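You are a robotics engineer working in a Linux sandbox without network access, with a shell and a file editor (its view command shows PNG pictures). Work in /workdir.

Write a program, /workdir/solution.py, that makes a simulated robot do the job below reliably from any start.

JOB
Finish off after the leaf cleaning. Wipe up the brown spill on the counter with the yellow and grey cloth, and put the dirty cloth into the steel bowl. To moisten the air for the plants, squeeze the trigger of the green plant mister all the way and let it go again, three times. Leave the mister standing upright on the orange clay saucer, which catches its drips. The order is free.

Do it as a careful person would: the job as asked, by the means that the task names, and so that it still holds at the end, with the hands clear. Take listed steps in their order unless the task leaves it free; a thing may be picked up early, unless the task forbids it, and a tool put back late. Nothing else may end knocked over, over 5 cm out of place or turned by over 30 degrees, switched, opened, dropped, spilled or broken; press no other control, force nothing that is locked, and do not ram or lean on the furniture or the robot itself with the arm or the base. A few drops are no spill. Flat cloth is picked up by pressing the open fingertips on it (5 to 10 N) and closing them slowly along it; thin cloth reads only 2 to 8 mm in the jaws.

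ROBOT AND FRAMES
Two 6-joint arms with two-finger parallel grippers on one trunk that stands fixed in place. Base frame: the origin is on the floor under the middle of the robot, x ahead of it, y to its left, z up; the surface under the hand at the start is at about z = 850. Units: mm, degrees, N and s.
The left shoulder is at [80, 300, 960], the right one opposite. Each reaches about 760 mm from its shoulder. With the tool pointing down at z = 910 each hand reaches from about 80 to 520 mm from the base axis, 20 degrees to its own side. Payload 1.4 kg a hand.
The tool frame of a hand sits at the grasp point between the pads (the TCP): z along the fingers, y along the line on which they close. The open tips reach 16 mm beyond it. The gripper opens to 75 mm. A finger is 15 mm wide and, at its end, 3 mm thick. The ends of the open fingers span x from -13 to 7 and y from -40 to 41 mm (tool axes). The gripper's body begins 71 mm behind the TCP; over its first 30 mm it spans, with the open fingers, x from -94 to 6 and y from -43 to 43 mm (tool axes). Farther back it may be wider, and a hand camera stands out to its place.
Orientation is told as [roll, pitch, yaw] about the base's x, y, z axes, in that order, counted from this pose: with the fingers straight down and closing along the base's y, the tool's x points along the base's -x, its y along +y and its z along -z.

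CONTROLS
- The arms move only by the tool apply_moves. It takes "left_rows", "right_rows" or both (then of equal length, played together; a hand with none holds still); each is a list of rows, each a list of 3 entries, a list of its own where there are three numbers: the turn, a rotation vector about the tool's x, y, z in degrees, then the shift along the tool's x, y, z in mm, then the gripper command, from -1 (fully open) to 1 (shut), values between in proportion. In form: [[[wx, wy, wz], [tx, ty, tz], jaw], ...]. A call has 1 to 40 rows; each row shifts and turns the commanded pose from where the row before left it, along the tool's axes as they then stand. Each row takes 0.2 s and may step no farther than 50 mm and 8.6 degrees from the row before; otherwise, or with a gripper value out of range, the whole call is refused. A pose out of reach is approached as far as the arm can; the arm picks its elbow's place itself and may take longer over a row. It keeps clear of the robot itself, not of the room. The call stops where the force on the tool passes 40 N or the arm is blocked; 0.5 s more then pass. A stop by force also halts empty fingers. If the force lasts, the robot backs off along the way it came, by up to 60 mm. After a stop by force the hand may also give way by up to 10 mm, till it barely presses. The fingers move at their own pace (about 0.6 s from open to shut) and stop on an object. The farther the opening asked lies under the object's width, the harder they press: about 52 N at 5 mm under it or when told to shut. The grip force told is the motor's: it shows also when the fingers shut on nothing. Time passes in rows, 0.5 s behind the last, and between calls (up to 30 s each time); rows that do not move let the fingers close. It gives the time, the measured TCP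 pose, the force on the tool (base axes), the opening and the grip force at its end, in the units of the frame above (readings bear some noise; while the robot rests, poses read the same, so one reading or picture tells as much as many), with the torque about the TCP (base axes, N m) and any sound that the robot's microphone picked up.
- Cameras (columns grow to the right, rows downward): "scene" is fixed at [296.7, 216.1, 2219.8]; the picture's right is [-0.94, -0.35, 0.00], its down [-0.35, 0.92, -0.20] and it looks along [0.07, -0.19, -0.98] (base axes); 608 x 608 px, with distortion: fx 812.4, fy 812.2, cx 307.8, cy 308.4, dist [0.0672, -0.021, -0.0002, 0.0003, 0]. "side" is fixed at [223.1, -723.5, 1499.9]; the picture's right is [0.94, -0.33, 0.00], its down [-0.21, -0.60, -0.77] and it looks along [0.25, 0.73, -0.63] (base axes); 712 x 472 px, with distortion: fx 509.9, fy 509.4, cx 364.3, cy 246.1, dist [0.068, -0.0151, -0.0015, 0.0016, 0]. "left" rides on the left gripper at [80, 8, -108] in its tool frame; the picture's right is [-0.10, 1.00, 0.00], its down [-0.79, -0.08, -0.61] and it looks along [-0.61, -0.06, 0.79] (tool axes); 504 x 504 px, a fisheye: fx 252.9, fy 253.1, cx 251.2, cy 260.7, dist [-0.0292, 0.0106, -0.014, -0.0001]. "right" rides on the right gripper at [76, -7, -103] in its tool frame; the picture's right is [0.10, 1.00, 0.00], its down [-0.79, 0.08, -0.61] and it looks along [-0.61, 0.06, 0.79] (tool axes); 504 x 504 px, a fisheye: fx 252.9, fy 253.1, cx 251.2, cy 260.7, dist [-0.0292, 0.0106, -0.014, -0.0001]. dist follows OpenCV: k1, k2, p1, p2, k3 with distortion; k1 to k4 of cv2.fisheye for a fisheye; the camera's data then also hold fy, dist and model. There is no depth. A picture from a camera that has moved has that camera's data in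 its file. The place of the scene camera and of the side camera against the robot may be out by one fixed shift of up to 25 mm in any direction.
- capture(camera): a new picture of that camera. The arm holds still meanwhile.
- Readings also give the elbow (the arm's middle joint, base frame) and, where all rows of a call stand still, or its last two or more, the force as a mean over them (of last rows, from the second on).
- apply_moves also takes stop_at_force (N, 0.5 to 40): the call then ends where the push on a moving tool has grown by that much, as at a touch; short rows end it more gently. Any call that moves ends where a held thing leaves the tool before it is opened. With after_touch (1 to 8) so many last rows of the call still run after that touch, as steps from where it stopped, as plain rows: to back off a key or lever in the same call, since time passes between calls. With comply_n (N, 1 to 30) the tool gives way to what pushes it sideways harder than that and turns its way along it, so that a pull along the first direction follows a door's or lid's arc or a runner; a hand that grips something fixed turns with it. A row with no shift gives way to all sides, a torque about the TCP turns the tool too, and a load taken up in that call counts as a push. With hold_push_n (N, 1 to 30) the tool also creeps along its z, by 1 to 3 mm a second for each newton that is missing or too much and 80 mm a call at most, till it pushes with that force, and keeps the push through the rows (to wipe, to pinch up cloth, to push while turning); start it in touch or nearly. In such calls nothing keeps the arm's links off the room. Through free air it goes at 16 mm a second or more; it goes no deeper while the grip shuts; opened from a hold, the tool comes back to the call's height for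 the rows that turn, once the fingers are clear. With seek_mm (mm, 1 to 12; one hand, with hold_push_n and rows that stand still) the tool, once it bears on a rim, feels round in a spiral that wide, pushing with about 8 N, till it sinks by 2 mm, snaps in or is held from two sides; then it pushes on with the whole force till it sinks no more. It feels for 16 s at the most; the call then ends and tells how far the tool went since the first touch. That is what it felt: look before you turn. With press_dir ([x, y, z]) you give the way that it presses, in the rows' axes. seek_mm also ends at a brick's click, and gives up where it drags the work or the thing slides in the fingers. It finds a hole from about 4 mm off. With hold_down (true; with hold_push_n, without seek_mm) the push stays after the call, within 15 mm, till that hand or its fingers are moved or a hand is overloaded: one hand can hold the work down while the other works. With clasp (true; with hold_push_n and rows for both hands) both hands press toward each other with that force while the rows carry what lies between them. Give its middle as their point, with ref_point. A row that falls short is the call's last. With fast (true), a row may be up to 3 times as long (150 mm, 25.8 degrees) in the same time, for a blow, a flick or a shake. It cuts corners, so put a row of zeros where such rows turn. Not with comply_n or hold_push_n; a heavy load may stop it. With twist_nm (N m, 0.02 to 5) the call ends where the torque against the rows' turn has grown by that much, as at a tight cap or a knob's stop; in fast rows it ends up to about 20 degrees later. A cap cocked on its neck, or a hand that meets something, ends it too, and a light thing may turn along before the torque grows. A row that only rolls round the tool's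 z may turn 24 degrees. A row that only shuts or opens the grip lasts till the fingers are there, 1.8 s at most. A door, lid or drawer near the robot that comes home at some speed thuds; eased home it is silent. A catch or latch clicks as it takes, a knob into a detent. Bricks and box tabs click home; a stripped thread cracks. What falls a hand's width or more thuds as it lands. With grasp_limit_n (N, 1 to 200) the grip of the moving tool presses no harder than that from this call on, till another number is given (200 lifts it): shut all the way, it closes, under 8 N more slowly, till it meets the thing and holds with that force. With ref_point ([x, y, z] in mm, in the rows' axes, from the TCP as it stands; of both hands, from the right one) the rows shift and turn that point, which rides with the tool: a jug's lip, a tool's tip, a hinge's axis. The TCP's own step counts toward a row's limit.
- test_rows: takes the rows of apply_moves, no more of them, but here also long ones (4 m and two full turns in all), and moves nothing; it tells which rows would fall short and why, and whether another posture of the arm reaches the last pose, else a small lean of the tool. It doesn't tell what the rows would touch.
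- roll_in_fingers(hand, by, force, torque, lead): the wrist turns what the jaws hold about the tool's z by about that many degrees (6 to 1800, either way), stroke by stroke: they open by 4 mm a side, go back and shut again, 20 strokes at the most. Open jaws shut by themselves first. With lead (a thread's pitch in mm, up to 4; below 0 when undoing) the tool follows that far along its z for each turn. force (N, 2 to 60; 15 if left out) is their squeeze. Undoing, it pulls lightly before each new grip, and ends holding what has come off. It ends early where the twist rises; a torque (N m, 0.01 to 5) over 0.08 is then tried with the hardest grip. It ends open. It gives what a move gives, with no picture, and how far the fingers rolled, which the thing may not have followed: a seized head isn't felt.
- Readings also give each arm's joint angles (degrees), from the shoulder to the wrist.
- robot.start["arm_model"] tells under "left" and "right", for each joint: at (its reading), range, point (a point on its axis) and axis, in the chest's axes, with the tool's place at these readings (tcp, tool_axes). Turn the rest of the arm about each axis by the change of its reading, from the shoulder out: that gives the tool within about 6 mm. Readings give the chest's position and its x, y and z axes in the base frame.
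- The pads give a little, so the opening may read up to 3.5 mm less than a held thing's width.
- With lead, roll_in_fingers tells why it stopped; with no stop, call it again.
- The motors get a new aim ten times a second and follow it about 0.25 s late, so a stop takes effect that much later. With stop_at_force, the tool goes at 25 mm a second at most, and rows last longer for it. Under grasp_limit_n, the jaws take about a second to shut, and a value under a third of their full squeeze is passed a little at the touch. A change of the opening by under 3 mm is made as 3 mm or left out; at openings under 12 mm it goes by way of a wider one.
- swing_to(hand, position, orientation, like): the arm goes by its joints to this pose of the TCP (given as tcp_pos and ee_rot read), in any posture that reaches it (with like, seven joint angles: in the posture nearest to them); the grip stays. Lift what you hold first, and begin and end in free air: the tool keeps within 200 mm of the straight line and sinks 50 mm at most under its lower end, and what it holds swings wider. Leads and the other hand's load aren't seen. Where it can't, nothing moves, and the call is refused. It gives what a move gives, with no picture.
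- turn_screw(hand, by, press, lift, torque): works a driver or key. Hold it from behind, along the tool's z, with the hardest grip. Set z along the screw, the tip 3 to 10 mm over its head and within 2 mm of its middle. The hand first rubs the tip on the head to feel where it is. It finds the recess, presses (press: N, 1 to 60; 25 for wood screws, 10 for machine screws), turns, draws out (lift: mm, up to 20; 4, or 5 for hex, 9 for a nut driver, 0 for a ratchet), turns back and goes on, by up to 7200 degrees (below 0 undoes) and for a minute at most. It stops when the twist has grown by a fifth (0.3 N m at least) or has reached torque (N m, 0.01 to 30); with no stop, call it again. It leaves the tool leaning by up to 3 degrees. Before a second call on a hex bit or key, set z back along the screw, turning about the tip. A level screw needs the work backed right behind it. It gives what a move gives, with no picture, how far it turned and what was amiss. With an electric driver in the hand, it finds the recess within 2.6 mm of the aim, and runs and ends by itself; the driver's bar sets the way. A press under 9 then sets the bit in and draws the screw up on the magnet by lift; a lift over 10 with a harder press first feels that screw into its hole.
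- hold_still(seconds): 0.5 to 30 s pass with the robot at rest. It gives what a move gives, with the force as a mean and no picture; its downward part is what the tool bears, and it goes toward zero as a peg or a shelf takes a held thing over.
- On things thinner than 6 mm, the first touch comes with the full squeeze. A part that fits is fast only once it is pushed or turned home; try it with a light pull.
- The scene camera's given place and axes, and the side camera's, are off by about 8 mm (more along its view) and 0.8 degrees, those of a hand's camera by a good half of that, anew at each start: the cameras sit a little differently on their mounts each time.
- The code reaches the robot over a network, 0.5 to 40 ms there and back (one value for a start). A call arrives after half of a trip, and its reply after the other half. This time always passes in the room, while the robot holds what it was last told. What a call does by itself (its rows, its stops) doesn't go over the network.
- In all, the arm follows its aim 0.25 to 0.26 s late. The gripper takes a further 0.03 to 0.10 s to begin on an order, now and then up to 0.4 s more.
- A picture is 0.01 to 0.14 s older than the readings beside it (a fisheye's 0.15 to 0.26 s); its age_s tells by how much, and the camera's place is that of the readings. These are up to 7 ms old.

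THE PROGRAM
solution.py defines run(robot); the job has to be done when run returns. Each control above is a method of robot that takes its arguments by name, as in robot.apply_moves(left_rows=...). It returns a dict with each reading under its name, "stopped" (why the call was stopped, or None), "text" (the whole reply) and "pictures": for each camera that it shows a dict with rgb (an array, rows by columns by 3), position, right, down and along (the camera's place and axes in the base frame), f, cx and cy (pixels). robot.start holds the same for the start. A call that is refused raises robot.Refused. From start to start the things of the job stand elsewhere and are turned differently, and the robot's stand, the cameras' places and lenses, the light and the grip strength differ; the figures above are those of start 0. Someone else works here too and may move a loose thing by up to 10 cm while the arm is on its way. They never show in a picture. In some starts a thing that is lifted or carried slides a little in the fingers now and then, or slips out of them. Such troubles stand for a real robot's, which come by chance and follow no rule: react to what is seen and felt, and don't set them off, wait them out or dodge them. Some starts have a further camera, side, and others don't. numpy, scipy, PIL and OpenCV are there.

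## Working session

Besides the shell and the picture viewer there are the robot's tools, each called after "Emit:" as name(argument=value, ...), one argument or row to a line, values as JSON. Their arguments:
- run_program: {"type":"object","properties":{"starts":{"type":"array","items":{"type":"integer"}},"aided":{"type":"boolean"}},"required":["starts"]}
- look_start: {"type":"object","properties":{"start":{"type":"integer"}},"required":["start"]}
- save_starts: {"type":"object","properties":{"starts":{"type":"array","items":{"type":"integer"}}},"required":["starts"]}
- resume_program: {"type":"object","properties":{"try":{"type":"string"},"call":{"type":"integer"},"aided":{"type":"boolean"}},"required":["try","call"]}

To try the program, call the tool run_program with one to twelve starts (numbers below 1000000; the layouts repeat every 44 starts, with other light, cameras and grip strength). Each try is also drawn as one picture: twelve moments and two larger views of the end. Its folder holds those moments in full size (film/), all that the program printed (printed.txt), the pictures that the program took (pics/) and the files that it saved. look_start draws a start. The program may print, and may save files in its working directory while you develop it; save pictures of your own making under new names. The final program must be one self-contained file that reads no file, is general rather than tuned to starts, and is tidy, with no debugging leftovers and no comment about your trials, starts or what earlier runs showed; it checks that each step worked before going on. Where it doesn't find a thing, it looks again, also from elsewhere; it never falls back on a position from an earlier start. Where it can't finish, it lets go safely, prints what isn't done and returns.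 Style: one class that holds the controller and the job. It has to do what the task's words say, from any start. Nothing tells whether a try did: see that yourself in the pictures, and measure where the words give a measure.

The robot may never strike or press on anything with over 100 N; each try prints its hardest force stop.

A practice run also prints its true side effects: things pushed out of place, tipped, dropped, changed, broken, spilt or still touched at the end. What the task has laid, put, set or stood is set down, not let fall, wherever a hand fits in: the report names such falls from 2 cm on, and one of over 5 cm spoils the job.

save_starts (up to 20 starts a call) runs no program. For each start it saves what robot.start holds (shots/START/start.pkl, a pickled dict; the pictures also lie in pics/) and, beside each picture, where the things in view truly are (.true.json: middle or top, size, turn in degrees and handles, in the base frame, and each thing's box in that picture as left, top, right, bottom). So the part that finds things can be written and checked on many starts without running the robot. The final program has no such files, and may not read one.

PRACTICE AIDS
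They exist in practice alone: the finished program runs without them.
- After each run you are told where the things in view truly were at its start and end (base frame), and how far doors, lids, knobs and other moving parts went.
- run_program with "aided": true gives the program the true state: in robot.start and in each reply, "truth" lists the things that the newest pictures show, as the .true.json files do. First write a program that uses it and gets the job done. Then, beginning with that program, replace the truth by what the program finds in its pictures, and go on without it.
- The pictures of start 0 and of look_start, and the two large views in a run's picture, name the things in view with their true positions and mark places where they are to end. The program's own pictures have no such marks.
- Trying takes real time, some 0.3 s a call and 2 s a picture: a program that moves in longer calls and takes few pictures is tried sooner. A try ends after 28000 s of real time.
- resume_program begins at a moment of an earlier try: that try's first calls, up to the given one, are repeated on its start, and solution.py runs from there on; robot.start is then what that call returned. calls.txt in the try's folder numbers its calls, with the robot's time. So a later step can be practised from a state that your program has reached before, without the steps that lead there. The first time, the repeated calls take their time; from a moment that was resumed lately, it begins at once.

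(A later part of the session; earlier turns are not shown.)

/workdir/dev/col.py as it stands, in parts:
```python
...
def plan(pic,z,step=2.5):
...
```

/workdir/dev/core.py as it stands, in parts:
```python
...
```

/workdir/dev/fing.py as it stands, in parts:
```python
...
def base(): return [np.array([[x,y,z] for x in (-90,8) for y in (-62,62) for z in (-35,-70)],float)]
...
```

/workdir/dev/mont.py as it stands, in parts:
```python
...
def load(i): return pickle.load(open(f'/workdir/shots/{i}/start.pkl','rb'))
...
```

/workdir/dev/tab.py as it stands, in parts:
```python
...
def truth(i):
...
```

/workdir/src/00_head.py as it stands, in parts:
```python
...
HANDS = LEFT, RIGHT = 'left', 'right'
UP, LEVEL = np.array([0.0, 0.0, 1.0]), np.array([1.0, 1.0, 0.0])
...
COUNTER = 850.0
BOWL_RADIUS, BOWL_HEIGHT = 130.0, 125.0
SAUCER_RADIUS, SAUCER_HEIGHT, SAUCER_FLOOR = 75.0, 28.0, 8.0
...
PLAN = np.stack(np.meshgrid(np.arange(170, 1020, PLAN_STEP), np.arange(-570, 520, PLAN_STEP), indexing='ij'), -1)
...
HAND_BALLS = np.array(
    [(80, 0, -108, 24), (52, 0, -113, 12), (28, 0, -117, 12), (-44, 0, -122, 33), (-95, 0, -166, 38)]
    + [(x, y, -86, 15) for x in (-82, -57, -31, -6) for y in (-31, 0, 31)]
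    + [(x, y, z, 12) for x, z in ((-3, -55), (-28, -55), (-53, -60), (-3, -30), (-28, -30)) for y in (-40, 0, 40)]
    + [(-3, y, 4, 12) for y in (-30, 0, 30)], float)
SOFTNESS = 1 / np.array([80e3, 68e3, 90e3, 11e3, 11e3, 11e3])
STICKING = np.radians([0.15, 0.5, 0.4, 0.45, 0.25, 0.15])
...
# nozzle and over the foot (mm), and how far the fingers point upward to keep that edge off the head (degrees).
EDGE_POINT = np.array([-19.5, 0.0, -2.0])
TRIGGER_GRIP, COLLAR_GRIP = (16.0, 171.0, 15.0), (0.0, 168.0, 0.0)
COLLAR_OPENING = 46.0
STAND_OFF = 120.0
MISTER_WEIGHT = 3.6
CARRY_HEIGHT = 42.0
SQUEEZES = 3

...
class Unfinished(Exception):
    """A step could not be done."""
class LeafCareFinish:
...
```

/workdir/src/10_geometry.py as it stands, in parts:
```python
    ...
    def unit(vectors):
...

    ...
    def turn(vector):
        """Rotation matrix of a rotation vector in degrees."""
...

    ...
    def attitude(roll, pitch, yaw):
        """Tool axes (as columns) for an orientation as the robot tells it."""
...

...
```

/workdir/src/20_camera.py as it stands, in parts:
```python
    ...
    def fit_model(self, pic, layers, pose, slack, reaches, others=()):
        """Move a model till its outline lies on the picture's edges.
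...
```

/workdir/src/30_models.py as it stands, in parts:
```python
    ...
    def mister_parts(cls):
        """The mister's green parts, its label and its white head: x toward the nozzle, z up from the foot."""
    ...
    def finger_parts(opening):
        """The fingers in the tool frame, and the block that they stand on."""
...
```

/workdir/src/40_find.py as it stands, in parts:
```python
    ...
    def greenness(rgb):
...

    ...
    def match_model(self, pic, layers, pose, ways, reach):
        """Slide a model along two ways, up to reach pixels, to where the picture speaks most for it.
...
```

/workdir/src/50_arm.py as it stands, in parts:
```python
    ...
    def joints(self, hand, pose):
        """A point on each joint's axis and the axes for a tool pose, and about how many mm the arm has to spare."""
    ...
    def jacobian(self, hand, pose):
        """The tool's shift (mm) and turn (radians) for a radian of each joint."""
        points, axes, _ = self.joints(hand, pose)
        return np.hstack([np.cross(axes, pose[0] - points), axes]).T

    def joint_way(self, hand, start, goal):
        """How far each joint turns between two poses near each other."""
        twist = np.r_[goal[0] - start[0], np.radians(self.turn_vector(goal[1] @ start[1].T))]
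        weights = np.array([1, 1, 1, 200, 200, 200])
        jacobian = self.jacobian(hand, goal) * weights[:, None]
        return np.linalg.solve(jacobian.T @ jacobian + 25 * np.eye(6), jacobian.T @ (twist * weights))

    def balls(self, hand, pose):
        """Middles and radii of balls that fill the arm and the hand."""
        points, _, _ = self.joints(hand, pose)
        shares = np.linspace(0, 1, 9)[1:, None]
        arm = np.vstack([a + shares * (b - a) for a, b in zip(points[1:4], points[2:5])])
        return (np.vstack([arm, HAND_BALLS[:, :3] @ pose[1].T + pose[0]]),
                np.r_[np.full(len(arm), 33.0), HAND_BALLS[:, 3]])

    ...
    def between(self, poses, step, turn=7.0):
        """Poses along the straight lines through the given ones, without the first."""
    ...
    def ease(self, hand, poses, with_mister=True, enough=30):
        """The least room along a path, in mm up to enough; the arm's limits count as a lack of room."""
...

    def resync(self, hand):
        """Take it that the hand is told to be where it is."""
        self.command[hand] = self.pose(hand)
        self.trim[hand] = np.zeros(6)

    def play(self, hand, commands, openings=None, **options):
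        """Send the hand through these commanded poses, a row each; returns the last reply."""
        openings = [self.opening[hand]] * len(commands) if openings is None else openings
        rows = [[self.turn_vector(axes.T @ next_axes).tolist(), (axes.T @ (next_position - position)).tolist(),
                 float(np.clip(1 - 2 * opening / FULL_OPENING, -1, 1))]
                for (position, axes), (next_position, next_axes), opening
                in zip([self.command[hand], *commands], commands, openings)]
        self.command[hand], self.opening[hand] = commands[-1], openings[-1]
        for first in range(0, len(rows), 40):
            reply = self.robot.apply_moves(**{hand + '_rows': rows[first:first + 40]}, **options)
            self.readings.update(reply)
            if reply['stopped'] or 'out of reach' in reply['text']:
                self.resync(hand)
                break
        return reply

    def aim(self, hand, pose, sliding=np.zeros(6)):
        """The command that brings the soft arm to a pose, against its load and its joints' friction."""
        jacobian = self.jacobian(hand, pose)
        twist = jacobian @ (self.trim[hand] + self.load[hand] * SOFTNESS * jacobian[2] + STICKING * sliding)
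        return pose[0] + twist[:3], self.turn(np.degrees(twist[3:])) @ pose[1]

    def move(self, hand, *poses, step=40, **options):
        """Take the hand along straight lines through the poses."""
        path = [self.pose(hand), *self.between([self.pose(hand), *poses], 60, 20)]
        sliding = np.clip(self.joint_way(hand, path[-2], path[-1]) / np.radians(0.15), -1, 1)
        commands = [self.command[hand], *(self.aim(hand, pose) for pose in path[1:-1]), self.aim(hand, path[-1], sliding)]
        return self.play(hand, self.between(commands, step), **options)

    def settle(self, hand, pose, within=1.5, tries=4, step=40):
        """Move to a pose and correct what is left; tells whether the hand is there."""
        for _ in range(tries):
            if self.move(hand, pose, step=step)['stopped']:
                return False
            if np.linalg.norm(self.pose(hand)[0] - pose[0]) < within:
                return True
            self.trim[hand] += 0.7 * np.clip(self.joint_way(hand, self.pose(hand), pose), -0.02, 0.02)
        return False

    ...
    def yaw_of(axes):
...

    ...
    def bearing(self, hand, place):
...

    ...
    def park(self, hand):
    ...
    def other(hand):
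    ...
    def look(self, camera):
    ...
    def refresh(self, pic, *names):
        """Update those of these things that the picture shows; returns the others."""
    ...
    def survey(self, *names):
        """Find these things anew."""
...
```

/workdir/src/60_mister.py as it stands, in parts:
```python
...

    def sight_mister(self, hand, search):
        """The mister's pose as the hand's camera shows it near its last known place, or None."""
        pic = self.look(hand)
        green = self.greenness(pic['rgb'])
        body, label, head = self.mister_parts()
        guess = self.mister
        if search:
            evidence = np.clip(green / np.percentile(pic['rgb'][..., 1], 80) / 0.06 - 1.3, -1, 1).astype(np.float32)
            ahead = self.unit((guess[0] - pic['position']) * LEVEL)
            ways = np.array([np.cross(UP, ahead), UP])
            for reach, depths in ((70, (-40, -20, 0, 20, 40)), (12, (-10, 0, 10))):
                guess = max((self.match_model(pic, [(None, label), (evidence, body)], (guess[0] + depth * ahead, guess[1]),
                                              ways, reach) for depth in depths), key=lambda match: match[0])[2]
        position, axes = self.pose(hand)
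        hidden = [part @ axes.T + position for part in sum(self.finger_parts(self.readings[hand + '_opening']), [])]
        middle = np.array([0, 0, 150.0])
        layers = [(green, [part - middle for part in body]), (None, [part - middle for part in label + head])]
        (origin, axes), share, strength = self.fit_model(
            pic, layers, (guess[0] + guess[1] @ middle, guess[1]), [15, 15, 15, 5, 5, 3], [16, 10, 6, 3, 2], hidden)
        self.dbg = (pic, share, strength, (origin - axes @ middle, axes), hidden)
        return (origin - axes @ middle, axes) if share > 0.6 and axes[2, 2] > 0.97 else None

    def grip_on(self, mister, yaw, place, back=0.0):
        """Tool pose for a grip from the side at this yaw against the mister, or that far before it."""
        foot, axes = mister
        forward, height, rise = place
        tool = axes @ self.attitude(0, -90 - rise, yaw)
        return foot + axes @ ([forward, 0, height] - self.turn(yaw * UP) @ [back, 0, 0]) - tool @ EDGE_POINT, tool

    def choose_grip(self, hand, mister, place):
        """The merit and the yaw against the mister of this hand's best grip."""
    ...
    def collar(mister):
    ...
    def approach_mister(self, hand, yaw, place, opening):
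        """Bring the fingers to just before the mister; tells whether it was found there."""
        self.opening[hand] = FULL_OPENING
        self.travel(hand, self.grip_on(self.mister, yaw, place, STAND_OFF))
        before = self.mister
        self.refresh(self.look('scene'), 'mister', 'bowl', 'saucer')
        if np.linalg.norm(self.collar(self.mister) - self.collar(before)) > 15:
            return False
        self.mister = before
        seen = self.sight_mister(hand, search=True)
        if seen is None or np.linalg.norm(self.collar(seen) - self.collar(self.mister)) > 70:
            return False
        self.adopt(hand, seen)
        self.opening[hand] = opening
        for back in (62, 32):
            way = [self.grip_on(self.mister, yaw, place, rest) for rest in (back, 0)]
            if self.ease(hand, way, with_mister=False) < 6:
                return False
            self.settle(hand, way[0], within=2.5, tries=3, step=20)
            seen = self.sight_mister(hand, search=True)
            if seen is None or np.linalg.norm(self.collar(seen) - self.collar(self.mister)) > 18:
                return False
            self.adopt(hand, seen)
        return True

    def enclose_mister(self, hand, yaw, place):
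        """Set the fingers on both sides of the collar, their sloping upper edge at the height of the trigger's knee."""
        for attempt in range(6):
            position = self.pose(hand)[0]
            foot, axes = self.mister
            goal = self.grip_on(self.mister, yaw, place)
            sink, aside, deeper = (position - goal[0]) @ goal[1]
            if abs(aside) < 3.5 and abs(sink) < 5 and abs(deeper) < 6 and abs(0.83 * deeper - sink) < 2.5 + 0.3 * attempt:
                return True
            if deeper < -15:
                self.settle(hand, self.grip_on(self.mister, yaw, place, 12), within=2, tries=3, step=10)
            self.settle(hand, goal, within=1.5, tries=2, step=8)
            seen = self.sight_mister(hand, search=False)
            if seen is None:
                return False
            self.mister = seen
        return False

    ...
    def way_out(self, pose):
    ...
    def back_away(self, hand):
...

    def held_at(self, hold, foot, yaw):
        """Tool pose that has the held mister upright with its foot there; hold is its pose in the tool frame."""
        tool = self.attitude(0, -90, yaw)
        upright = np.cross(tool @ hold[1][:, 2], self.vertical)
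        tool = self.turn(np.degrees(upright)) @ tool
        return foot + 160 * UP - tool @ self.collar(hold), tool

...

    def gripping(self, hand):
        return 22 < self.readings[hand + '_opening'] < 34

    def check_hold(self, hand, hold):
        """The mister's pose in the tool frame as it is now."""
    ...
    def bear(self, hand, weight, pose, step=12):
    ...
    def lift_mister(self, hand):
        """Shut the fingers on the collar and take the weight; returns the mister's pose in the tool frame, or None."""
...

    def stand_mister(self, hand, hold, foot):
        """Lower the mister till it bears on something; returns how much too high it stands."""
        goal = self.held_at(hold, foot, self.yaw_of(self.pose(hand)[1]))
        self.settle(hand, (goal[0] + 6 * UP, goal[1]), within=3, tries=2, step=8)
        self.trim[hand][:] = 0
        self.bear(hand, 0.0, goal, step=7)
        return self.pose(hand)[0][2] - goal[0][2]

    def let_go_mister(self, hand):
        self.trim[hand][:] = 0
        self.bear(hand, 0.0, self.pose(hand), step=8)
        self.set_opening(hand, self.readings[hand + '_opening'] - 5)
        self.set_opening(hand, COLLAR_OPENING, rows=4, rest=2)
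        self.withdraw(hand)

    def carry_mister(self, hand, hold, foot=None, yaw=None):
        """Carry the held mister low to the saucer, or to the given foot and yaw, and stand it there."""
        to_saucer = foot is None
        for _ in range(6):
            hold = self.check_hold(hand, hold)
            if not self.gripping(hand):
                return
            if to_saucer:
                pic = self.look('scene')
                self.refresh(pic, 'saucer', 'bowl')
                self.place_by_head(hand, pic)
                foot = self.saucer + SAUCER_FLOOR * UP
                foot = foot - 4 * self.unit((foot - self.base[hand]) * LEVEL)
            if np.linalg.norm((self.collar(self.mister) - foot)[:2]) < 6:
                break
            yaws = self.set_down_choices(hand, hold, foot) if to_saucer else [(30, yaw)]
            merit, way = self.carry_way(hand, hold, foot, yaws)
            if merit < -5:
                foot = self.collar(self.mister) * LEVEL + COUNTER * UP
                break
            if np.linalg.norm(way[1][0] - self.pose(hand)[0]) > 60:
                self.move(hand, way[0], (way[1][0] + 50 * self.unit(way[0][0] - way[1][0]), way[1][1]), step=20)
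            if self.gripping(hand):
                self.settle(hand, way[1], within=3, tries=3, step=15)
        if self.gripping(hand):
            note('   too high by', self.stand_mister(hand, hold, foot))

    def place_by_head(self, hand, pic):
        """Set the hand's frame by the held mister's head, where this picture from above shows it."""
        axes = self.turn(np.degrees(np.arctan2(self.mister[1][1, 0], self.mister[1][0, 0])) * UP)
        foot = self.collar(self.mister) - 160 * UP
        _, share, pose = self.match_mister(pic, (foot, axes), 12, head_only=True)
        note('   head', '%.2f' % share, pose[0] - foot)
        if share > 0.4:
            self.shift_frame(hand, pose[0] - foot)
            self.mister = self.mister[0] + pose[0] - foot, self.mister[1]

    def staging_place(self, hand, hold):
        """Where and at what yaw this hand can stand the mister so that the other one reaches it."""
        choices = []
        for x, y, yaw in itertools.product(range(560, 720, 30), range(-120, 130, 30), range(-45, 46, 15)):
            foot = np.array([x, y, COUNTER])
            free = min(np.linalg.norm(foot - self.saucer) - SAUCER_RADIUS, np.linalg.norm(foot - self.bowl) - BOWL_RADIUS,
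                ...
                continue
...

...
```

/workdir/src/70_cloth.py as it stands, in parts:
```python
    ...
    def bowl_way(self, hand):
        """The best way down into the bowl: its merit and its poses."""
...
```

```bash
cd /workdir
python - <<'EOF'
def sub(p,a,b,n=1):
    s=open(p).read(); assert s.count(a)>=1,(p,a); open(p,'w').write(s.replace(a,b) if n==0 else s.replace(a,b,n))
def cut(p,a,b,new):
    s=open(p).read(); i=s.index(a); j=s.index(b,i+1) if b else len(s); open(p,'w').write(s[:i]+new+s[j:])
p='src/00_head.py'
sub(p,"SOFTNESS = ","ARM_RADII = np.array([33] * 7 + [72] + [33] * 7 + [42] + [40] * 8, float)\nSOFTNESS = ")
sub(p,"TRIGGER_GRIP, COLLAR_GRIP = (16.0, 171.0, 15.0), (0.0, 168.0, 0.0)\n","TRIGGER_GRIP = (16.0, 170.5, 15.0)\nCOLLAR_GRIPS = ((0.0, 167.0, 0.0), (0.0, 166.0, -6.0))\n")
sub(p,"EDGE_POINT = np.array([-19.5, 0.0, -2.0])","EDGE_POINT = np.array([-18.6, 0.0, -1.0])")
sub(p,"CARRY_HEIGHT = 42.0\n","CARRY_HEIGHT = 45.0\n# At arm's length the mister is stood short of the saucer's middle (mm), and foot first (degrees).\nSTRETCHES = ((2, 0), (7, 0), (10, 3), (12, 6), (14, 9))\n")
p='src/50_arm.py'
sub(p,"np.r_[np.full(len(arm), 33.0), HAND_BALLS[:, 3]]","np.r_[ARM_RADII, HAND_BALLS[:, 3]]")
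cut(p,"    def resync","    def play",'''    def resync(self, hand):
        """Take it that the hand is told to be where it has come to rest."""
        self.trim[hand] = np.zeros(6)
        self.load[hand] = max(self.load[hand], 0.0)
        self.command[hand] = self.aim(hand, self.pose(hand))

''')
cut(p,"        jacobian = self.jacobian(hand, pose)\n        twist = jacobian @","    def move",'''        points, axes, _ = self.joints(hand, pose)
        angles = self.trim[hand] + self.load[hand] * SOFTNESS * self.jacobian(hand, pose)[2] + STICKING * sliding
        position, tool = pose
        for point, axis, angle in zip(points[::-1], axes[::-1], angles[::-1]):
            spin = self.turn(np.degrees(angle) * axis)
            position, tool = point + spin @ (position - point), spin @ tool
        return position, tool

''')
sub(p,"""            self.trim[hand] += 0.7 * np.clip(self.joint_way(hand, self.pose(hand), pose), -0.02, 0.02)
""","""            rest = self.joint_way(hand, self.pose(hand), pose)
            self.trim[hand] += 0.7 * rest / max(1, abs(rest).max() / 0.025)
""")
p='src/60_mister.py'
cut(p,"    def sight_mister","    def grip_on",'''    def search_mister(self, pic, green):
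        """Roughly where a hand's camera shows the mister, some way from its last known place."""
        body, label, _ = self.mister_parts()
        evidence = np.clip(green / np.percentile(pic['rgb'][..., 1], 80) / 0.06 - 1.3, -1, 1).astype(np.float32)
        foot, axes = self.mister
        ahead = self.unit((foot - pic['position']) * LEVEL)
        ways = np.array([np.cross(UP, ahead), UP])
        for reach, depths in ((70, (-40, -20, 0, 20, 40)), (12, (-10, 0, 10))):
            foot = max((self.match_model(pic, [(None, label), (evidence, body)], (foot + depth * ahead, axes), ways, reach)
                        for depth in depths), key=lambda match: match[0])[2][0]
        return foot

    def sight_mister(self, hand):
        """The mister's pose as the hand's camera shows it near its last known place, or None."""
        pic = self.look(hand)
        green = self.greenness(pic['rgb'])
        body, label, head = self.mister_parts()
        position, axes = self.pose(hand)
        hidden = [part @ axes.T + position for part in sum(self.finger_parts(self.readings[hand + '_opening']), [])]
        middle = np.array([0, 0, 150.0])
        layers = [(green, [part - middle for part in body]), (None, [part - middle for part in label + head])]
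        feet = [self.mister[0], *(self.mister[0] + 12 * np.vstack([axes.T, -axes.T]))]
        if np.linalg.norm(self.collar(self.mister) - position) > 80:
            feet.insert(0, self.search_mister(pic, green))
        fits = []
        for foot in feet:
            fits.append(self.fit_model(pic, layers, (foot + self.mister[1] @ middle, self.mister[1]),
                                       [15, 15, 15, 5, 5, 3], [16, 10, 6, 3, 2], hidden))
            if fits[-1][1] > 0.85:
                break
        (origin, axes), share, strength = max(fits, key=lambda fit: fit[1])
        self.dbg = (pic, share, strength, (origin - axes @ middle, axes), hidden)
        return (origin - axes @ middle, axes) if share > 0.6 and axes[2, 2] > 0.95 else None

''')
sub(p,"self.sight_mister(hand, search=True)","self.sight_mister(hand)",0)
sub(p,"self.sight_mister(hand, search=False)","self.sight_mister(hand)",0)
cut(p,"    def held_at","    def gripping",'''    def held_at(self, hold, foot, yaw, lean=0):
        """Tool pose that has the held mister with its foot there; hold is its pose in the tool frame."""
        tool = self.attitude(0, -90, yaw)
        tipped = self.turn(-lean * tool[:, 1])
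        tool = tipped @ self.turn(np.degrees(np.cross(tool @ hold[1][:, 2], self.vertical))) @ tool
        return foot + 160 * tipped[:, 2] + 33 * np.sin(np.radians(lean)) * UP - tool @ self.collar(hold), tool

    def planned_hold(self, yaw, place):
        position, axes = self.grip_on((np.zeros(3), np.eye(3)), yaw, place)
        return -position @ axes, axes.T

    def stance_pose(self, hand, hold, spot, stance, height=0.0):
        """Tool pose with the mister on or over a spot; a stance is a yaw, how far short of the spot, and a lean."""
        yaw, short, lean = stance
        return self.held_at(hold, spot - short * self.unit((spot - self.base[hand]) * LEVEL) + height * UP, yaw, lean)

    def stances(self, hand, hold, spot):
        """Merits and stances with which the held mister can be stood on a spot and let go, best first."""
        choices = []
        for yaws in self.bearing(hand, spot) + np.arange(-70, 71, 10).reshape(5, 3):
            group = []
            for yaw, (short, lean) in itertools.product(yaws, STRETCHES):
                over, down = (self.stance_pose(hand, hold, spot, (yaw, short, lean), height)
                              for height in (CARRY_HEIGHT - SAUCER_FLOOR, 0))
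                merit = self.ease(hand, [over, down, *self.way_out(down)], with_mister=False, enough=35)
                group.append((merit - 0.4 * short - 0.7 * lean - 0.03 * abs(yaw), (yaw, short, lean)))
            choices.append(max(group))
        return [choice for choice in sorted(choices, reverse=True) if choice[0] >= max(choices)[0] - 20]

    def carry_way(self, hand, hold, spot, stances):
        """The best low way to over this spot: its merit, its stance and a pose halfway."""
        position, axes = self.pose(hand)
        start, start_yaw = (position + axes @ self.collar(hold)) * LEVEL, self.yaw_of(axes)
        height = (COUNTER + CARRY_HEIGHT) * UP
        halfway = (start + spot * LEVEL) / 2
        away = self.unit((halfway - self.bowl) * LEVEL)
        ways = []
        for (merit, stance), bulge, turned in itertools.product(stances, (0, 30, 60, 90), (0.5, 1, 0)):
            swing = stance[0] - start_yaw
            way = [self.held_at(hold, start + height, start_yaw),
                   self.held_at(hold, halfway + bulge * away + height, start_yaw + turned * swing, stance[2] / 2),
                   self.stance_pose(hand, hold, spot * LEVEL + height, stance)]
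            passing = min(np.linalg.norm((pose[0] - self.bowl)[:2]) for pose in self.between(way, 20)) - BOWL_RADIUS - 40
            merit = min(merit, passing, self.ease(hand, way, with_mister=False))
            ways.append((merit - 0.03 * bulge - abs(turned - 0.5) - 0.03 * abs(swing), stance, way[1]))
        return max(ways, key=lambda way: way[0])

''')
sub(p,"return 22 < self.readings","return 17 < self.readings")
cut(p,"    def stand_mister","    def let_go_mister",'''    def stand_mister(self, hand, goal):
        """Lower the mister till something bears it; tells whether that was at the height it should be."""
        self.settle(hand, (goal[0] + 8 * UP, goal[1]), within=3, tries=2, step=8)
        self.trim[hand][:] = 0
        self.bear(hand, 0.0, goal, step=7)
        note('   too high by', self.pose(hand)[0] - goal[0])
        return self.pose(hand)[0][2] < goal[0][2] + 13

''')
cut(p,"    def carry_mister","    def place_by_head",'''    def carry_mister(self, hand, hold, staging=None):
        """Carry the held mister low to the saucer, or to a staging spot and its stance, and stand it there."""
        spot = stance = None
        for _ in range(8):
            hold = self.check_hold(hand, hold)
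            if not self.gripping(hand):
                return
            pic = self.look('scene')
            self.refresh(pic, 'saucer', 'bowl')
            self.place_by_head(hand, pic)
            before, spot = spot, self.saucer + SAUCER_FLOOR * UP if staging is None else staging[0]
            way = []
            if before is None or np.linalg.norm(spot - before) > 20:
                stances = self.stances(hand, hold, spot) if staging is None else [(30, staging[1])]
                merit, stance, halfway = self.carry_way(hand, hold, spot, stances)
                if merit < -12:
                    break
                way = [halfway]
            over = self.stance_pose(hand, hold, spot, stance, COUNTER + CARRY_HEIGHT - spot[2])
            distance = np.linalg.norm((over[0] - self.pose(hand)[0])[:2])
            if distance < 5:
                if self.stand_mister(hand, self.stance_pose(hand, hold, spot, stance)):
                    return
                self.load[hand] = MISTER_WEIGHT
            elif way and distance > 110:
                self.move(hand, halfway, (over[0] + 50 * self.unit(halfway[0] - over[0]), over[1]), step=20)
            if self.gripping(hand):
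                self.settle(hand, over, within=3, tries=3, step=12)
        if self.gripping(hand):
            self.stand_aside(hand, hold)

    def stand_aside(self, hand, hold):
        """Stand the held mister on the counter where it is, or just before the saucer."""
        position, axes = self.pose(hand)
        foot, yaw = (position + axes @ self.collar(hold)) * LEVEL + COUNTER * UP, self.yaw_of(axes)
        if np.linalg.norm(foot - self.saucer) < SAUCER_RADIUS + 50:
            feet = [self.saucer + self.turn(angle * UP) @ [SAUCER_RADIUS + 50, 0, 0] for angle in range(0, 360, 30)]
            foot = max(feet, key=lambda spot: min(self.ease(hand, [self.held_at(hold, spot, yaw)], with_mister=False),
                                                  np.linalg.norm(spot - self.bowl) - BOWL_RADIUS - 40))
            self.bear(hand, MISTER_WEIGHT, self.held_at(hold, foot + CARRY_HEIGHT * UP, yaw))
        self.stand_mister(hand, self.held_at(hold, foot, yaw))

''')
cut(p,"    def staging_place",None,'''    def staging_place(self, hand, hold, place):
        """A spot and a stance where this hand can stand the mister so that the other one can take this grip on it."""
        choices = []
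        for x, y, yaw in itertools.product(range(590, 750, 30), range(-120, 130, 30), range(-30, 31, 15)):
            foot = np.array([x, y, COUNTER])
            gaps = [np.linalg.norm(foot - self.saucer) - SAUCER_RADIUS, np.linalg.norm(foot - self.bowl) - BOWL_RADIUS]
            if self.cloth is not None:
                gaps.append(np.linalg.norm(self.cloth - foot[:2], axis=1).min() - 25)
            if self.spill is not None:
                gaps.append(np.linalg.norm(PLAN[self.spill] - foot[:2], axis=1).min())
            pose = self.held_at(hold, foot, yaw)
            merit = min(min(gaps) - 40, 10 + 2 * self.joints(hand, pose)[2])
            if merit > 10:
                merit = min(merit, self.ease(hand, [pose, *self.way_out(pose)], with_mister=False),
                            self.choose_grip(self.other(hand), (foot, pose[1] @ hold[1]), place)[0])
                way = np.linalg.norm((foot - self.mister[0])[:2])
                choices.append((merit - 0.02 * way - 0.05 * abs(yaw), foot, (yaw, 0, 0)))
        if not choices:
            raise Unfinished('there is no place to hand the mister over')
        return max(choices, key=lambda choice: choice[0])[1:]

    def on_saucer(self):
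        return np.linalg.norm((self.mister[0] - self.saucer)[:2]) < 27

    def plan_placing(self):
        """The hand, yaw and place of the next grip on the collar, and its staging if it cannot go to the saucer."""
        spot, self.vertical = self.saucer + SAUCER_FLOOR * UP, UP
        plans = []
        for hand, place in itertools.product(HANDS, COLLAR_GRIPS):
            taking, yaw = self.choose_grip(hand, self.mister, place)
            leaving = self.stances(hand, self.planned_hold(yaw, place), spot)[0][0]
            plans.append((min(taking, leaving + 5), leaving, taking, hand, yaw, place))
        note('   plans', [(round(p[1]), round(p[2])) for p in plans])
        _, _, taking, hand, yaw, place = max(plans)
        best_place = max(plan[1:] for plan in plans if plan[3] == hand)[-1]
        helping, helper_yaw = self.choose_grip(self.other(hand), self.mister, COLLAR_GRIPS[0])
        if taking < 12 and helping > taking + 5:
            hand, yaw, place = self.other(hand), helper_yaw, COLLAR_GRIPS[0]
            return hand, yaw, place, self.staging_place(hand, self.planned_hold(yaw, place), best_place)
        if max(plans)[0] < -7:
            raise Unfinished('the mister or the saucer is out of reach')
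        return hand, yaw, place, None

    def place_mister(self):
        for attempts_left in range(8, -1, -1):
            self.survey('mister', 'bowl', 'saucer')
            if self.on_saucer():
                return
            if not attempts_left:
                raise Unfinished('the mister is not on the saucer')
            self.refresh(self.look('scene'), 'cloth')
            hand, yaw, place, staging = self.plan_placing()
            self.park(self.other(hand))
            if not self.approach_mister(hand, yaw, place, COLLAR_OPENING):
                self.back_away(hand)
                continue
            hold = self.lift_mister(hand) if self.enclose_mister(hand, yaw, place) else None
            if hold is not None:
                self.carry_mister(hand, hold, staging)
            self.let_go_mister(hand)
            self.park(hand)

''')
EOF
cat > dev/plan.py <<'EOF'
exec(open('/workdir/dev/core.py').read())
import time
class R: pass
note=lambda *a:None
for i in (map(int,sys.argv[1:]) if sys.argv[1:] else range(44)):
    s=load(i); r=R(); r.start=s; J=LeafCareFinish(r); T=truth(i); t=time.time()
    c=lambda n:np.r_[T[n]['centre'][:2],850.]
    p=s['pictures']['scene']; J.refresh(p,'cloth','spill')
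    J.bowl,J.saucer,J.mister=c('steel mixing bowl'),c('plant saucer'),(c('plant mister'),J.turn(90*UP))
    tr=J.choose_grip(LEFT,J.mister,TRIGGER_GRIP)[0]
    h,yaw,pl,st=J.plan_placing(); out=''
    if st:
        J.mister=(st[0],J.held_at(J.planned_hold(yaw,pl),st[0],st[1][0])[1]@J.planned_hold(yaw,pl)[1]); out='stage %s %s'%(st[0][:2],st[1][0]); h,yaw,pl,st=J.plan_placing()
    hold=J.planned_hold(yaw,pl); spot=J.saucer+8*UP; P=J.grip_on(J.mister,yaw,pl); J.pose=lambda hand:(P[0]+45*UP,P[1])
    sts=J.stances(h,hold,spot); m,stance,_=J.carry_way(h,hold,spot,sts)
    print(i,'trig %.0f'%tr,h,yaw,pl[2],'take %.0f'%J.choose_grip(h,J.mister,pl)[0],'leave %.0f'%sts[0][0],'carry %.0f'%m,np.array(stance).round(),'bowl %.0f'%J.bowl_way(RIGHT)[0],out,st or '','%.0fs'%(time.time()-t))
EOF
python dev/plan.py
```

```text
0 trig 16 right -90 0.0 take 30 leave 32 carry 29 [-22.   2.   0.] bowl 28   2s
1 trig 24 right -90 0.0 take 30 leave 33 carry 30 [3. 2. 0.] bowl 28   1s
2 trig 24 right -90 -6.0 take 30 leave 26 carry 26 [ 0. 12.  6.] bowl 28   1s
3 trig 24 right -90 -6.0 take 30 leave 33 carry 28 [34.  2.  0.] bowl 28   2s
4 trig 24 right -90 -6.0 take 30 leave 33 carry 29 [-17.   2.   0.] bowl 28   1s
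5 trig 24 right -90 -6.0 take 30 leave 33 carry 29 [-33.   2.   0.] bowl 28   2s
6 trig 24 right -90 0.0 take 30 leave 32 carry 29 [27.  2.  0.] bowl 28   1s
7 trig 24 right -90 -6.0 take 30 leave 33 carry 29 [-31.   2.   0.] bowl 28   2s
8 trig 24 right -90 -6.0 take 30 leave 33 carry 29 [26.  2.  0.] bowl 28   2s
9 trig 24 right -90 0.0 take 30 leave 13 carry 13 [ 5. 10.  3.] bowl 28   1s
10 trig 24 right -90 0.0 take 30 leave 28 carry 28 [-13.   2.   0.] bowl 28   1s
11 trig 24 right -90 -6.0 take 30 leave 24 carry 24 [-10.  12.   6.] bowl 28   1s
12 trig 24 right -90 -6.0 take 30 leave 26 carry 26 [ 9. 10.  3.] bowl 28   1s
13 trig 24 right -90 -6.0 take 30 leave 33 carry 29 [-29.   2.   0.] bowl 28   2s
14 trig 24 left -90 0.0 take 30 leave 33 carry 29 [-37.   2.   0.] bowl 28   2s
15 trig 24 right -90 -6.0 take 30 leave 25 carry 25 [-16.  12.   6.] bowl 28   1s
16 trig 24 right -90 -6.0 take 30 leave 22 carry 21 [26. 12.  6.] bowl 28   1s
17 trig 24 right -90 0.0 take 30 leave 33 carry 30 [1. 2. 0.] bowl 28   1s
18 trig 24 right -90 -6.0 take 30 leave 15 carry 15 [-2. 12.  6.] bowl 28   1s
19 trig 24 right -90 -6.0 take 30 leave 26 carry 26 [-18.  10.   3.] bowl 28   1s
20 trig 24 right -90 0.0 take 30 leave 10 carry 6 [43.  7.  0.] bowl 28   2s
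21 trig 24 right -90 0.0 take 30 leave 32 carry 29 [-18.   2.   0.] bowl 28   1s
22 trig 24 right -90 -6.0 take 30 leave 33 carry 29 [-45.   7.   0.] bowl 28   2s
23 trig 24 right -90 0.0 take 30 leave 29 carry 27 [-47.   7.   0.] bowl 28   1s
24 trig 24 right -90 -6.0 take 30 leave 16 carry 14 [40. 12.  6.] bowl 28   1s
25 trig 24 right -90 -6.0 take 30 leave 33 carry 27 [56.  2.  0.] bowl 28   2s
26 trig 24 right -90 -6.0 take 30 leave 29 carry 29 [ 2. 10.  3.] bowl 28   1s
27 trig 24 right -90 0.0 take 30 leave 11 carry 11 [ 8. 10.  3.] bowl 28   1s
28 trig 24 right -90 -6.0 take 30 leave 33 carry 23 [55.  2.  0.] bowl 28   1s
29 trig 24 right -90 -6.0 take 30 leave 33 carry 29 [-35.   2.   0.] bowl 28   2s
30 trig 24 right -90 -6.0 take 30 leave 33 carry 29 [37.  2.  0.] bowl 28   2s
31 trig 24 right -90 -6.0 take 30 leave 22 carry 22 [ 6. 12.  6.] bowl 28   1s
32 trig 24 right -90 -6.0 take 30 leave 33 carry 29 [24.  2.  0.] bowl 28   2s
33 trig 24 right -90 -6.0 take 30 leave 1 carry -8 [37. 14.  9.] bowl 23   1s
34 trig 16 right -90 -6.0 take 30 leave 1 carry 0 [-11.  14.   9.] bowl 28   1s
35 trig 24 right -90 -6.0 take 30 leave 28 carry -9 [38. 10.  3.] bowl 24 stage [680.  60.] 0  4s
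36 trig 16 right -90 0.0 take 30 leave -0 carry -2 [45. 12.  6.] bowl 24   1s
37 trig 24 right -90 0.0 take 30 leave 11 carry 7 [44. 10.  3.] bowl 28   1s
38 trig 24 right -90 -6.0 take 30 leave 1 carry -0 [-26.  14.   9.] bowl 23   1s
39 trig 24 right -90 0.0 take 30 leave 18 carry 17 [ 7. 10.  3.] bowl 28   1s
40 trig 24 right -90 -6.0 take 30 leave 14 carry 13 [42. 12.  6.] bowl 28   1s
41 trig 24 right -90 0.0 take 30 leave -10 carry -11 [29. 12.  6.] bowl 24   1s
42 trig 24 right -90 -6.0 take 30 leave 19 carry -0 [41. 12.  6.] bowl 25 stage [680.  60.] 0  4s
43 trig 24 right -90 -6.0 take 30 leave 20 carry 19 [12. 12.  6.] bowl 28   1s
```

```bash
cd /workdir && cat dev/b.sh && dev/b.sh && wc -l src/*.py solution.py && cat src/00_head.py src/10_geometry.py src/20_camera.py
```

```text
#!/bin/sh
cd /workdir; cat src/[0-8]*.py dev/dbg.py ${1:-dev/e.py} > solution.py; python -m py_compile solution.py
    81 src/00_head.py
    32 src/10_geometry.py
   128 src/20_camera.py
    32 src/30_models.py
   129 src/40_find.py
   272 src/50_arm.py
   354 src/60_mister.py
   184 src/70_cloth.py
    30 src/80_job.py
     4 src/90_run.py
  1299 solution.py
  2545 total
"""Mist the air, stand the mister on its saucer, wipe up the spill and put the cloth in the bowl."""
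import itertools

import cv2
import numpy as np
from scipy import ndimage
from scipy.spatial import ConvexHull
from scipy.spatial.transform import Rotation

HANDS = LEFT, RIGHT = 'left', 'right'
UP, LEVEL = np.array([0.0, 0.0, 1.0]), np.array([1.0, 1.0, 0.0])

# The things of the job (mm).
COUNTER = 850.0
BOWL_RADIUS, BOWL_HEIGHT = 130.0, 125.0
SAUCER_RADIUS, SAUCER_HEIGHT, SAUCER_FLOOR = 75.0, 28.0, 8.0

# The part of the counter that is searched, as a grid of x and y.
PLAN_STEP = 2.5
PLAN = np.stack(np.meshgrid(np.arange(170, 1020, PLAN_STEP), np.arange(-570, 520, PLAN_STEP), indexing='ij'), -1)

# Pictures.
FISHEYE_RIM = 1.06
EDGE_FLOOR = 2.0

# The arm and its hand (mm). A finger section is its z, its least x and its thickness.
SHOULDER_OFFSET, UPPER_ARM, FOREARM, WRIST_LINK = 20.0, 264.0, 252.3, 74.0
WRIST_TO_TCP = np.array([44.0, 0.0, 166.3])
FINGER_SECTIONS = ((15.1, -5.2, 2.8), (-9, -25.3, 6.4), (-36, -45.4, 17.5))
FULL_OPENING = 75.0
HAND_BALLS = np.array(
    [(80, 0, -108, 24), (52, 0, -113, 12), (28, 0, -117, 12), (-44, 0, -122, 33), (-95, 0, -166, 38)]
    + [(x, y, -86, 15) for x in (-82, -57, -31, -6) for y in (-31, 0, 31)]
    + [(x, y, z, 12) for x, z in ((-3, -55), (-28, -55), (-53, -60), (-3, -30), (-28, -30)) for y in (-40, 0, 40)]
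    + [(-3, y, 4, 12) for y in (-30, 0, 30)], float)
ARM_RADII = np.array([33] * 7 + [72] + [33] * 7 + [42] + [40] * 8, float)
SOFTNESS = 1 / np.array([80e3, 68e3, 90e3, 11e3, 11e3, 11e3])
STICKING = np.radians([0.15, 0.5, 0.4, 0.45, 0.25, 0.15])

# Grips on the mister: where a point between the fingers' sloping upper edges comes to lie, toward the
# nozzle and over the foot (mm), and how far the fingers point upward to keep that edge off the head (degrees).
EDGE_POINT = np.array([-18.6, 0.0, -1.0])
TRIGGER_GRIP = (16.0, 170.5, 15.0)
COLLAR_GRIPS = ((0.0, 167.0, 0.0), (0.0, 166.0, -6.0))
COLLAR_OPENING = 46.0
STAND_OFF = 120.0
MISTER_WEIGHT = 3.6
CARRY_HEIGHT = 45.0
# At arm's length the mister is stood short of the saucer's middle (mm), and foot first (degrees).
STRETCHES = ((2, 0), (7, 0), (10, 3), (12, 6), (14, 9))
SQUEEZES = 3

# Handling the cloth: heights of the TCP over the counter (mm) and forces (N).
CLOTH_TOUCH, CLOTH_HOVER, CLOTH_CLEAR = 20.0, 100.0, 310.0
PINCH_FORCE, WIPE_FORCE, CLOTH_WEIGHT = 7.0, 3.5, 0.3


class Unfinished(Exception):
    """A step could not be done."""


class LeafCareFinish:
    def __init__(self, robot):
        self.robot = robot
        self.readings = dict(robot.start)
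        chest, chest_axes = np.array(robot.start['chest position']), np.array(robot.start['chest axes'])
        # Places are kept as the scene camera gives them; offset takes a hand's readings into that frame.
        self.offset = {hand: np.zeros(3) for hand in HANDS}
        self.placed = set()
        self.base, self.command, self.trim = {}, {}, {}
        self.load = dict.fromkeys(HANDS, 0.0)
        self.opening = dict.fromkeys(HANDS, FULL_OPENING)
        self.mount, self.mount_share = {}, dict.fromkeys(HANDS, 0.0)
        for hand in HANDS:
            points = chest + np.array(robot.start['arm_model'][hand]['point']) @ chest_axes
            self.base[hand] = np.r_[points[0, :2], points[1, 2]]
            self.resync(hand)
        self.bowl = self.saucer = self.mister = self.cloth = self.spill = None
        self.vertical = UP
        self.squeezes = 0

    # ----------------------------------------------------------------- geometry

    @staticmethod
    def unit(vectors):
        vectors = np.asarray(vectors, float)
        return vectors / np.maximum(np.linalg.norm(vectors, axis=-1, keepdims=True), 1e-9)

    @staticmethod
    def turn(vector):
        """Rotation matrix of a rotation vector in degrees."""
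        return Rotation.from_rotvec(np.asarray(vector, float), degrees=True).as_matrix()

    @staticmethod
    def turn_vector(matrix):
        return Rotation.from_matrix(matrix).as_rotvec(degrees=True)

    @staticmethod
    def attitude(roll, pitch, yaw):
        """Tool axes (as columns) for an orientation as the robot tells it."""
        return Rotation.from_euler('xyz', [roll, pitch, yaw], degrees=True).as_matrix() @ np.diag([-1.0, 1, -1])

    @staticmethod
    def lathe(profile, count=24):
        """Corners of a round part with this (height, radius) profile."""
        angles = np.arange(count) * 2 * np.pi / count
        return np.vstack([np.c_[r * np.cos(angles), r * np.sin(angles), np.full(count, h)] for h, r in profile])

    @staticmethod
    def prism(profile, half_width):
        """Corners of a flat-sided part with this (x, z) profile."""
        return np.array([[x, side * half_width, z] for x, z in profile for side in (-1, 1)], float)

    # ------------------------------------------------------------------ cameras

    @staticmethod
    def project(pic, points):
        """Pixels of base-frame points."""
        axes = np.array([pic['right'], pic['down'], pic['along']])
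        x, y, z = np.moveaxis((np.asarray(points, float) - pic['position']) @ axes.T, -1, 0)
        k = pic.get('dist', np.zeros(5))
        if pic.get('model') == 'fisheye':
            radius = np.maximum(np.hypot(x, y), 1e-9)
            angle = np.minimum(np.arctan2(radius, z), 1.35)
            gain = angle * np.polyval([k[3], k[2], k[1], k[0], 1], angle ** 2) / radius
            u, v = x * gain, y * gain
        else:
            a, b = x / np.maximum(z, 1), y / np.maximum(z, 1)
            r2 = np.minimum(a * a + b * b, 2.0)
            gain = np.polyval([k[4], k[1], k[0], 1], r2)
            u = a * gain + 2 * k[2] * a * b + k[3] * (r2 + 2 * a * a)
            v = b * gain + 2 * k[3] * a * b + k[2] * (r2 + 2 * b * b)
        return np.stack([pic['cx'] + pic['f'] * u, pic['cy'] + pic.get('fy', pic['f']) * v], -1)

    @staticmethod
    def in_view(pic, pixels, margin=2):
        """Which pixels lie in the lit part of the picture."""
        rows, columns = pic['rgb'].shape[:2]
        u, v = pixels[..., 0], pixels[..., 1]
        seen = (u > margin) & (v > margin) & (u < columns - 1 - margin) & (v < rows - 1 - margin)
        if pic.get('model') == 'fisheye':
            seen &= np.hypot(u - pic['cx'], v - pic['cy']) < FISHEYE_RIM * pic['f'] - margin
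        return seen

    @staticmethod
    def sample(image, pixels):
        """Bilinear values of a one-channel image."""
        return ndimage.map_coordinates(image, [pixels[..., 1], pixels[..., 0]], order=1, mode='nearest')

    @classmethod
    def silhouette(cls, eye, parts, others=(), spacing=3.0):
        """Points round the union of convex parts as seen from eye, and the edge's direction at each.

        Stretches that overlap one of the other parts are left out.
        """
        ahead = cls.unit(np.vstack(parts).mean(0) - eye)
        across = cls.unit(np.cross(ahead, np.eye(3)[np.argmin(abs(ahead))]))
        plane = np.array([across, np.cross(ahead, across)]).T

        def flat(points):
            return (points - eye) @ plane / np.maximum((points - eye) @ ahead, 5)[:, None]

        hulls = [ConvexHull(flat(part)) for part in [*parts, *others]]
        found = []
        for part, hull in zip(parts, hulls):
            loop = part[np.r_[hull.vertices, hull.vertices[0]]]
            steps = np.diff(loop, axis=0)
            ends = np.cumsum(np.linalg.norm(steps, axis=1))
            marks = np.arange(spacing / 2, ends[-1], spacing)
            index = np.searchsorted(ends, marks)
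            along = cls.unit(steps[index])
            points = loop[index + 1] - along * (ends[index] - marks)[:, None]
            slack = 1.0 / np.linalg.norm(points - eye, axis=1)
            free = np.ones(len(points), bool)
            for other in hulls:
                if other is not hull:
                    free &= (flat(points) @ other.equations[:, :2].T + other.equations[:, 2]).max(1) > slack
            found.append(np.hstack([points, along])[free])
        found = np.vstack(found)
        return found[:, :3], found[:, 3:]

    def edge_profiles(self, pic, image, points, along, reach):
        """How sharply the image falls outward across the edges, up to reach pixels off them."""
        pixels = self.project(pic, points)
        tangent = self.unit(self.project(pic, points + 0.5 * along) - pixels)
        normal = np.c_[tangent[:, 1], -tangent[:, 0]]
        offsets = np.arange(-reach - 2, reach + 2.01, 0.5)
        grid = pixels[:, None] + offsets[:, None] * normal[:, None]
        values = sum(self.sample(image, grid + side * tangent[:, None]) for side in (-1, 0, 1)) / 3
        fall = -2 * ndimage.gaussian_filter1d(values, 1.6, axis=1, order=1, mode='nearest')
        return pixels, normal, offsets[3:-3], (fall * self.in_view(pic, grid, 4))[:, 3:-3]

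    def fit_model(self, pic, layers, pose, slack, reaches, others=()):
        """Move a model till its outline lies on the picture's edges.

        layers: pairs of an image and the convex parts that are bright in it.
        slack: how far the pose may plausibly be off (mm along, degrees about the base's axes).
        others: base-frame parts that may hide the model.
        Returns the pose, the share of the outline that found its edge, and their strength.
        """
        slack = np.asarray(slack, float)

        def moved(x):
            return pose[0] + x[:3] * slack[:3], self.turn(x[3:] * slack[3:]) @ pose[1]

        def misses(x):
            origin, axes = moved(x)
            return ((self.project(pic, model @ axes.T + origin) - goal) * normal).sum(1)

        x = np.zeros(6)
        for reach in reaches:
            origin, axes = moved(x)
            eye = (pic['position'] - origin) @ axes
            found = []
            for image, parts in layers:
                if image is None:
                    continue
                rest = [part for _, more in layers if more is not parts for part in more]
                rest += [(part - origin) @ axes for part in others]
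                points, along = self.silhouette(eye, parts, rest)
                pixels, normal, offsets, fall = self.edge_profiles(
                    pic, image, points @ axes.T + origin, along @ axes.T, reach)
                best = 1 + np.argmax((fall * (1 - 0.4 * (offsets / reach) ** 2))[:, 1:-1], axis=1)
                before, peak, after = (fall[np.arange(len(best)), best + i] for i in (-1, 0, 1))
                fine = np.clip(0.25 * (after - before) / np.maximum(2 * peak - before - after, 1e-6), -0.5, 0.5)
                goal = pixels + (offsets[best] + fine)[:, None] * normal
                found.append(np.c_[points, goal, normal, peak][self.in_view(pic, pixels, 5)])
            found = np.vstack(found)
            if len(found) < 12:
                return pose, 0.0, 0.0
            model, goal, normal, peak = found[:, :3], found[:, 3:5], found[:, 5:7], found[:, 7]
            trust = np.clip(peak / max(0.5 * np.percentile(peak, 75), EDGE_FLOOR), 0, 1)
            for _ in range(4):
                miss = misses(x)
                weight = trust / (1 + (miss / (0.3 * reach)) ** 2)
                jacobian = np.array([misses(x + 1e-3 * step) - miss for step in np.eye(6)]).T / 1e-3
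                x -= np.linalg.solve(jacobian.T @ (weight[:, None] * jacobian) + np.eye(6),
                                     jacobian.T @ (weight * miss) + x)
        good = (abs(misses(x)) < 1.2) & (peak > EDGE_FLOOR)
        return moved(x), good.mean(), float((peak * good).mean())
```

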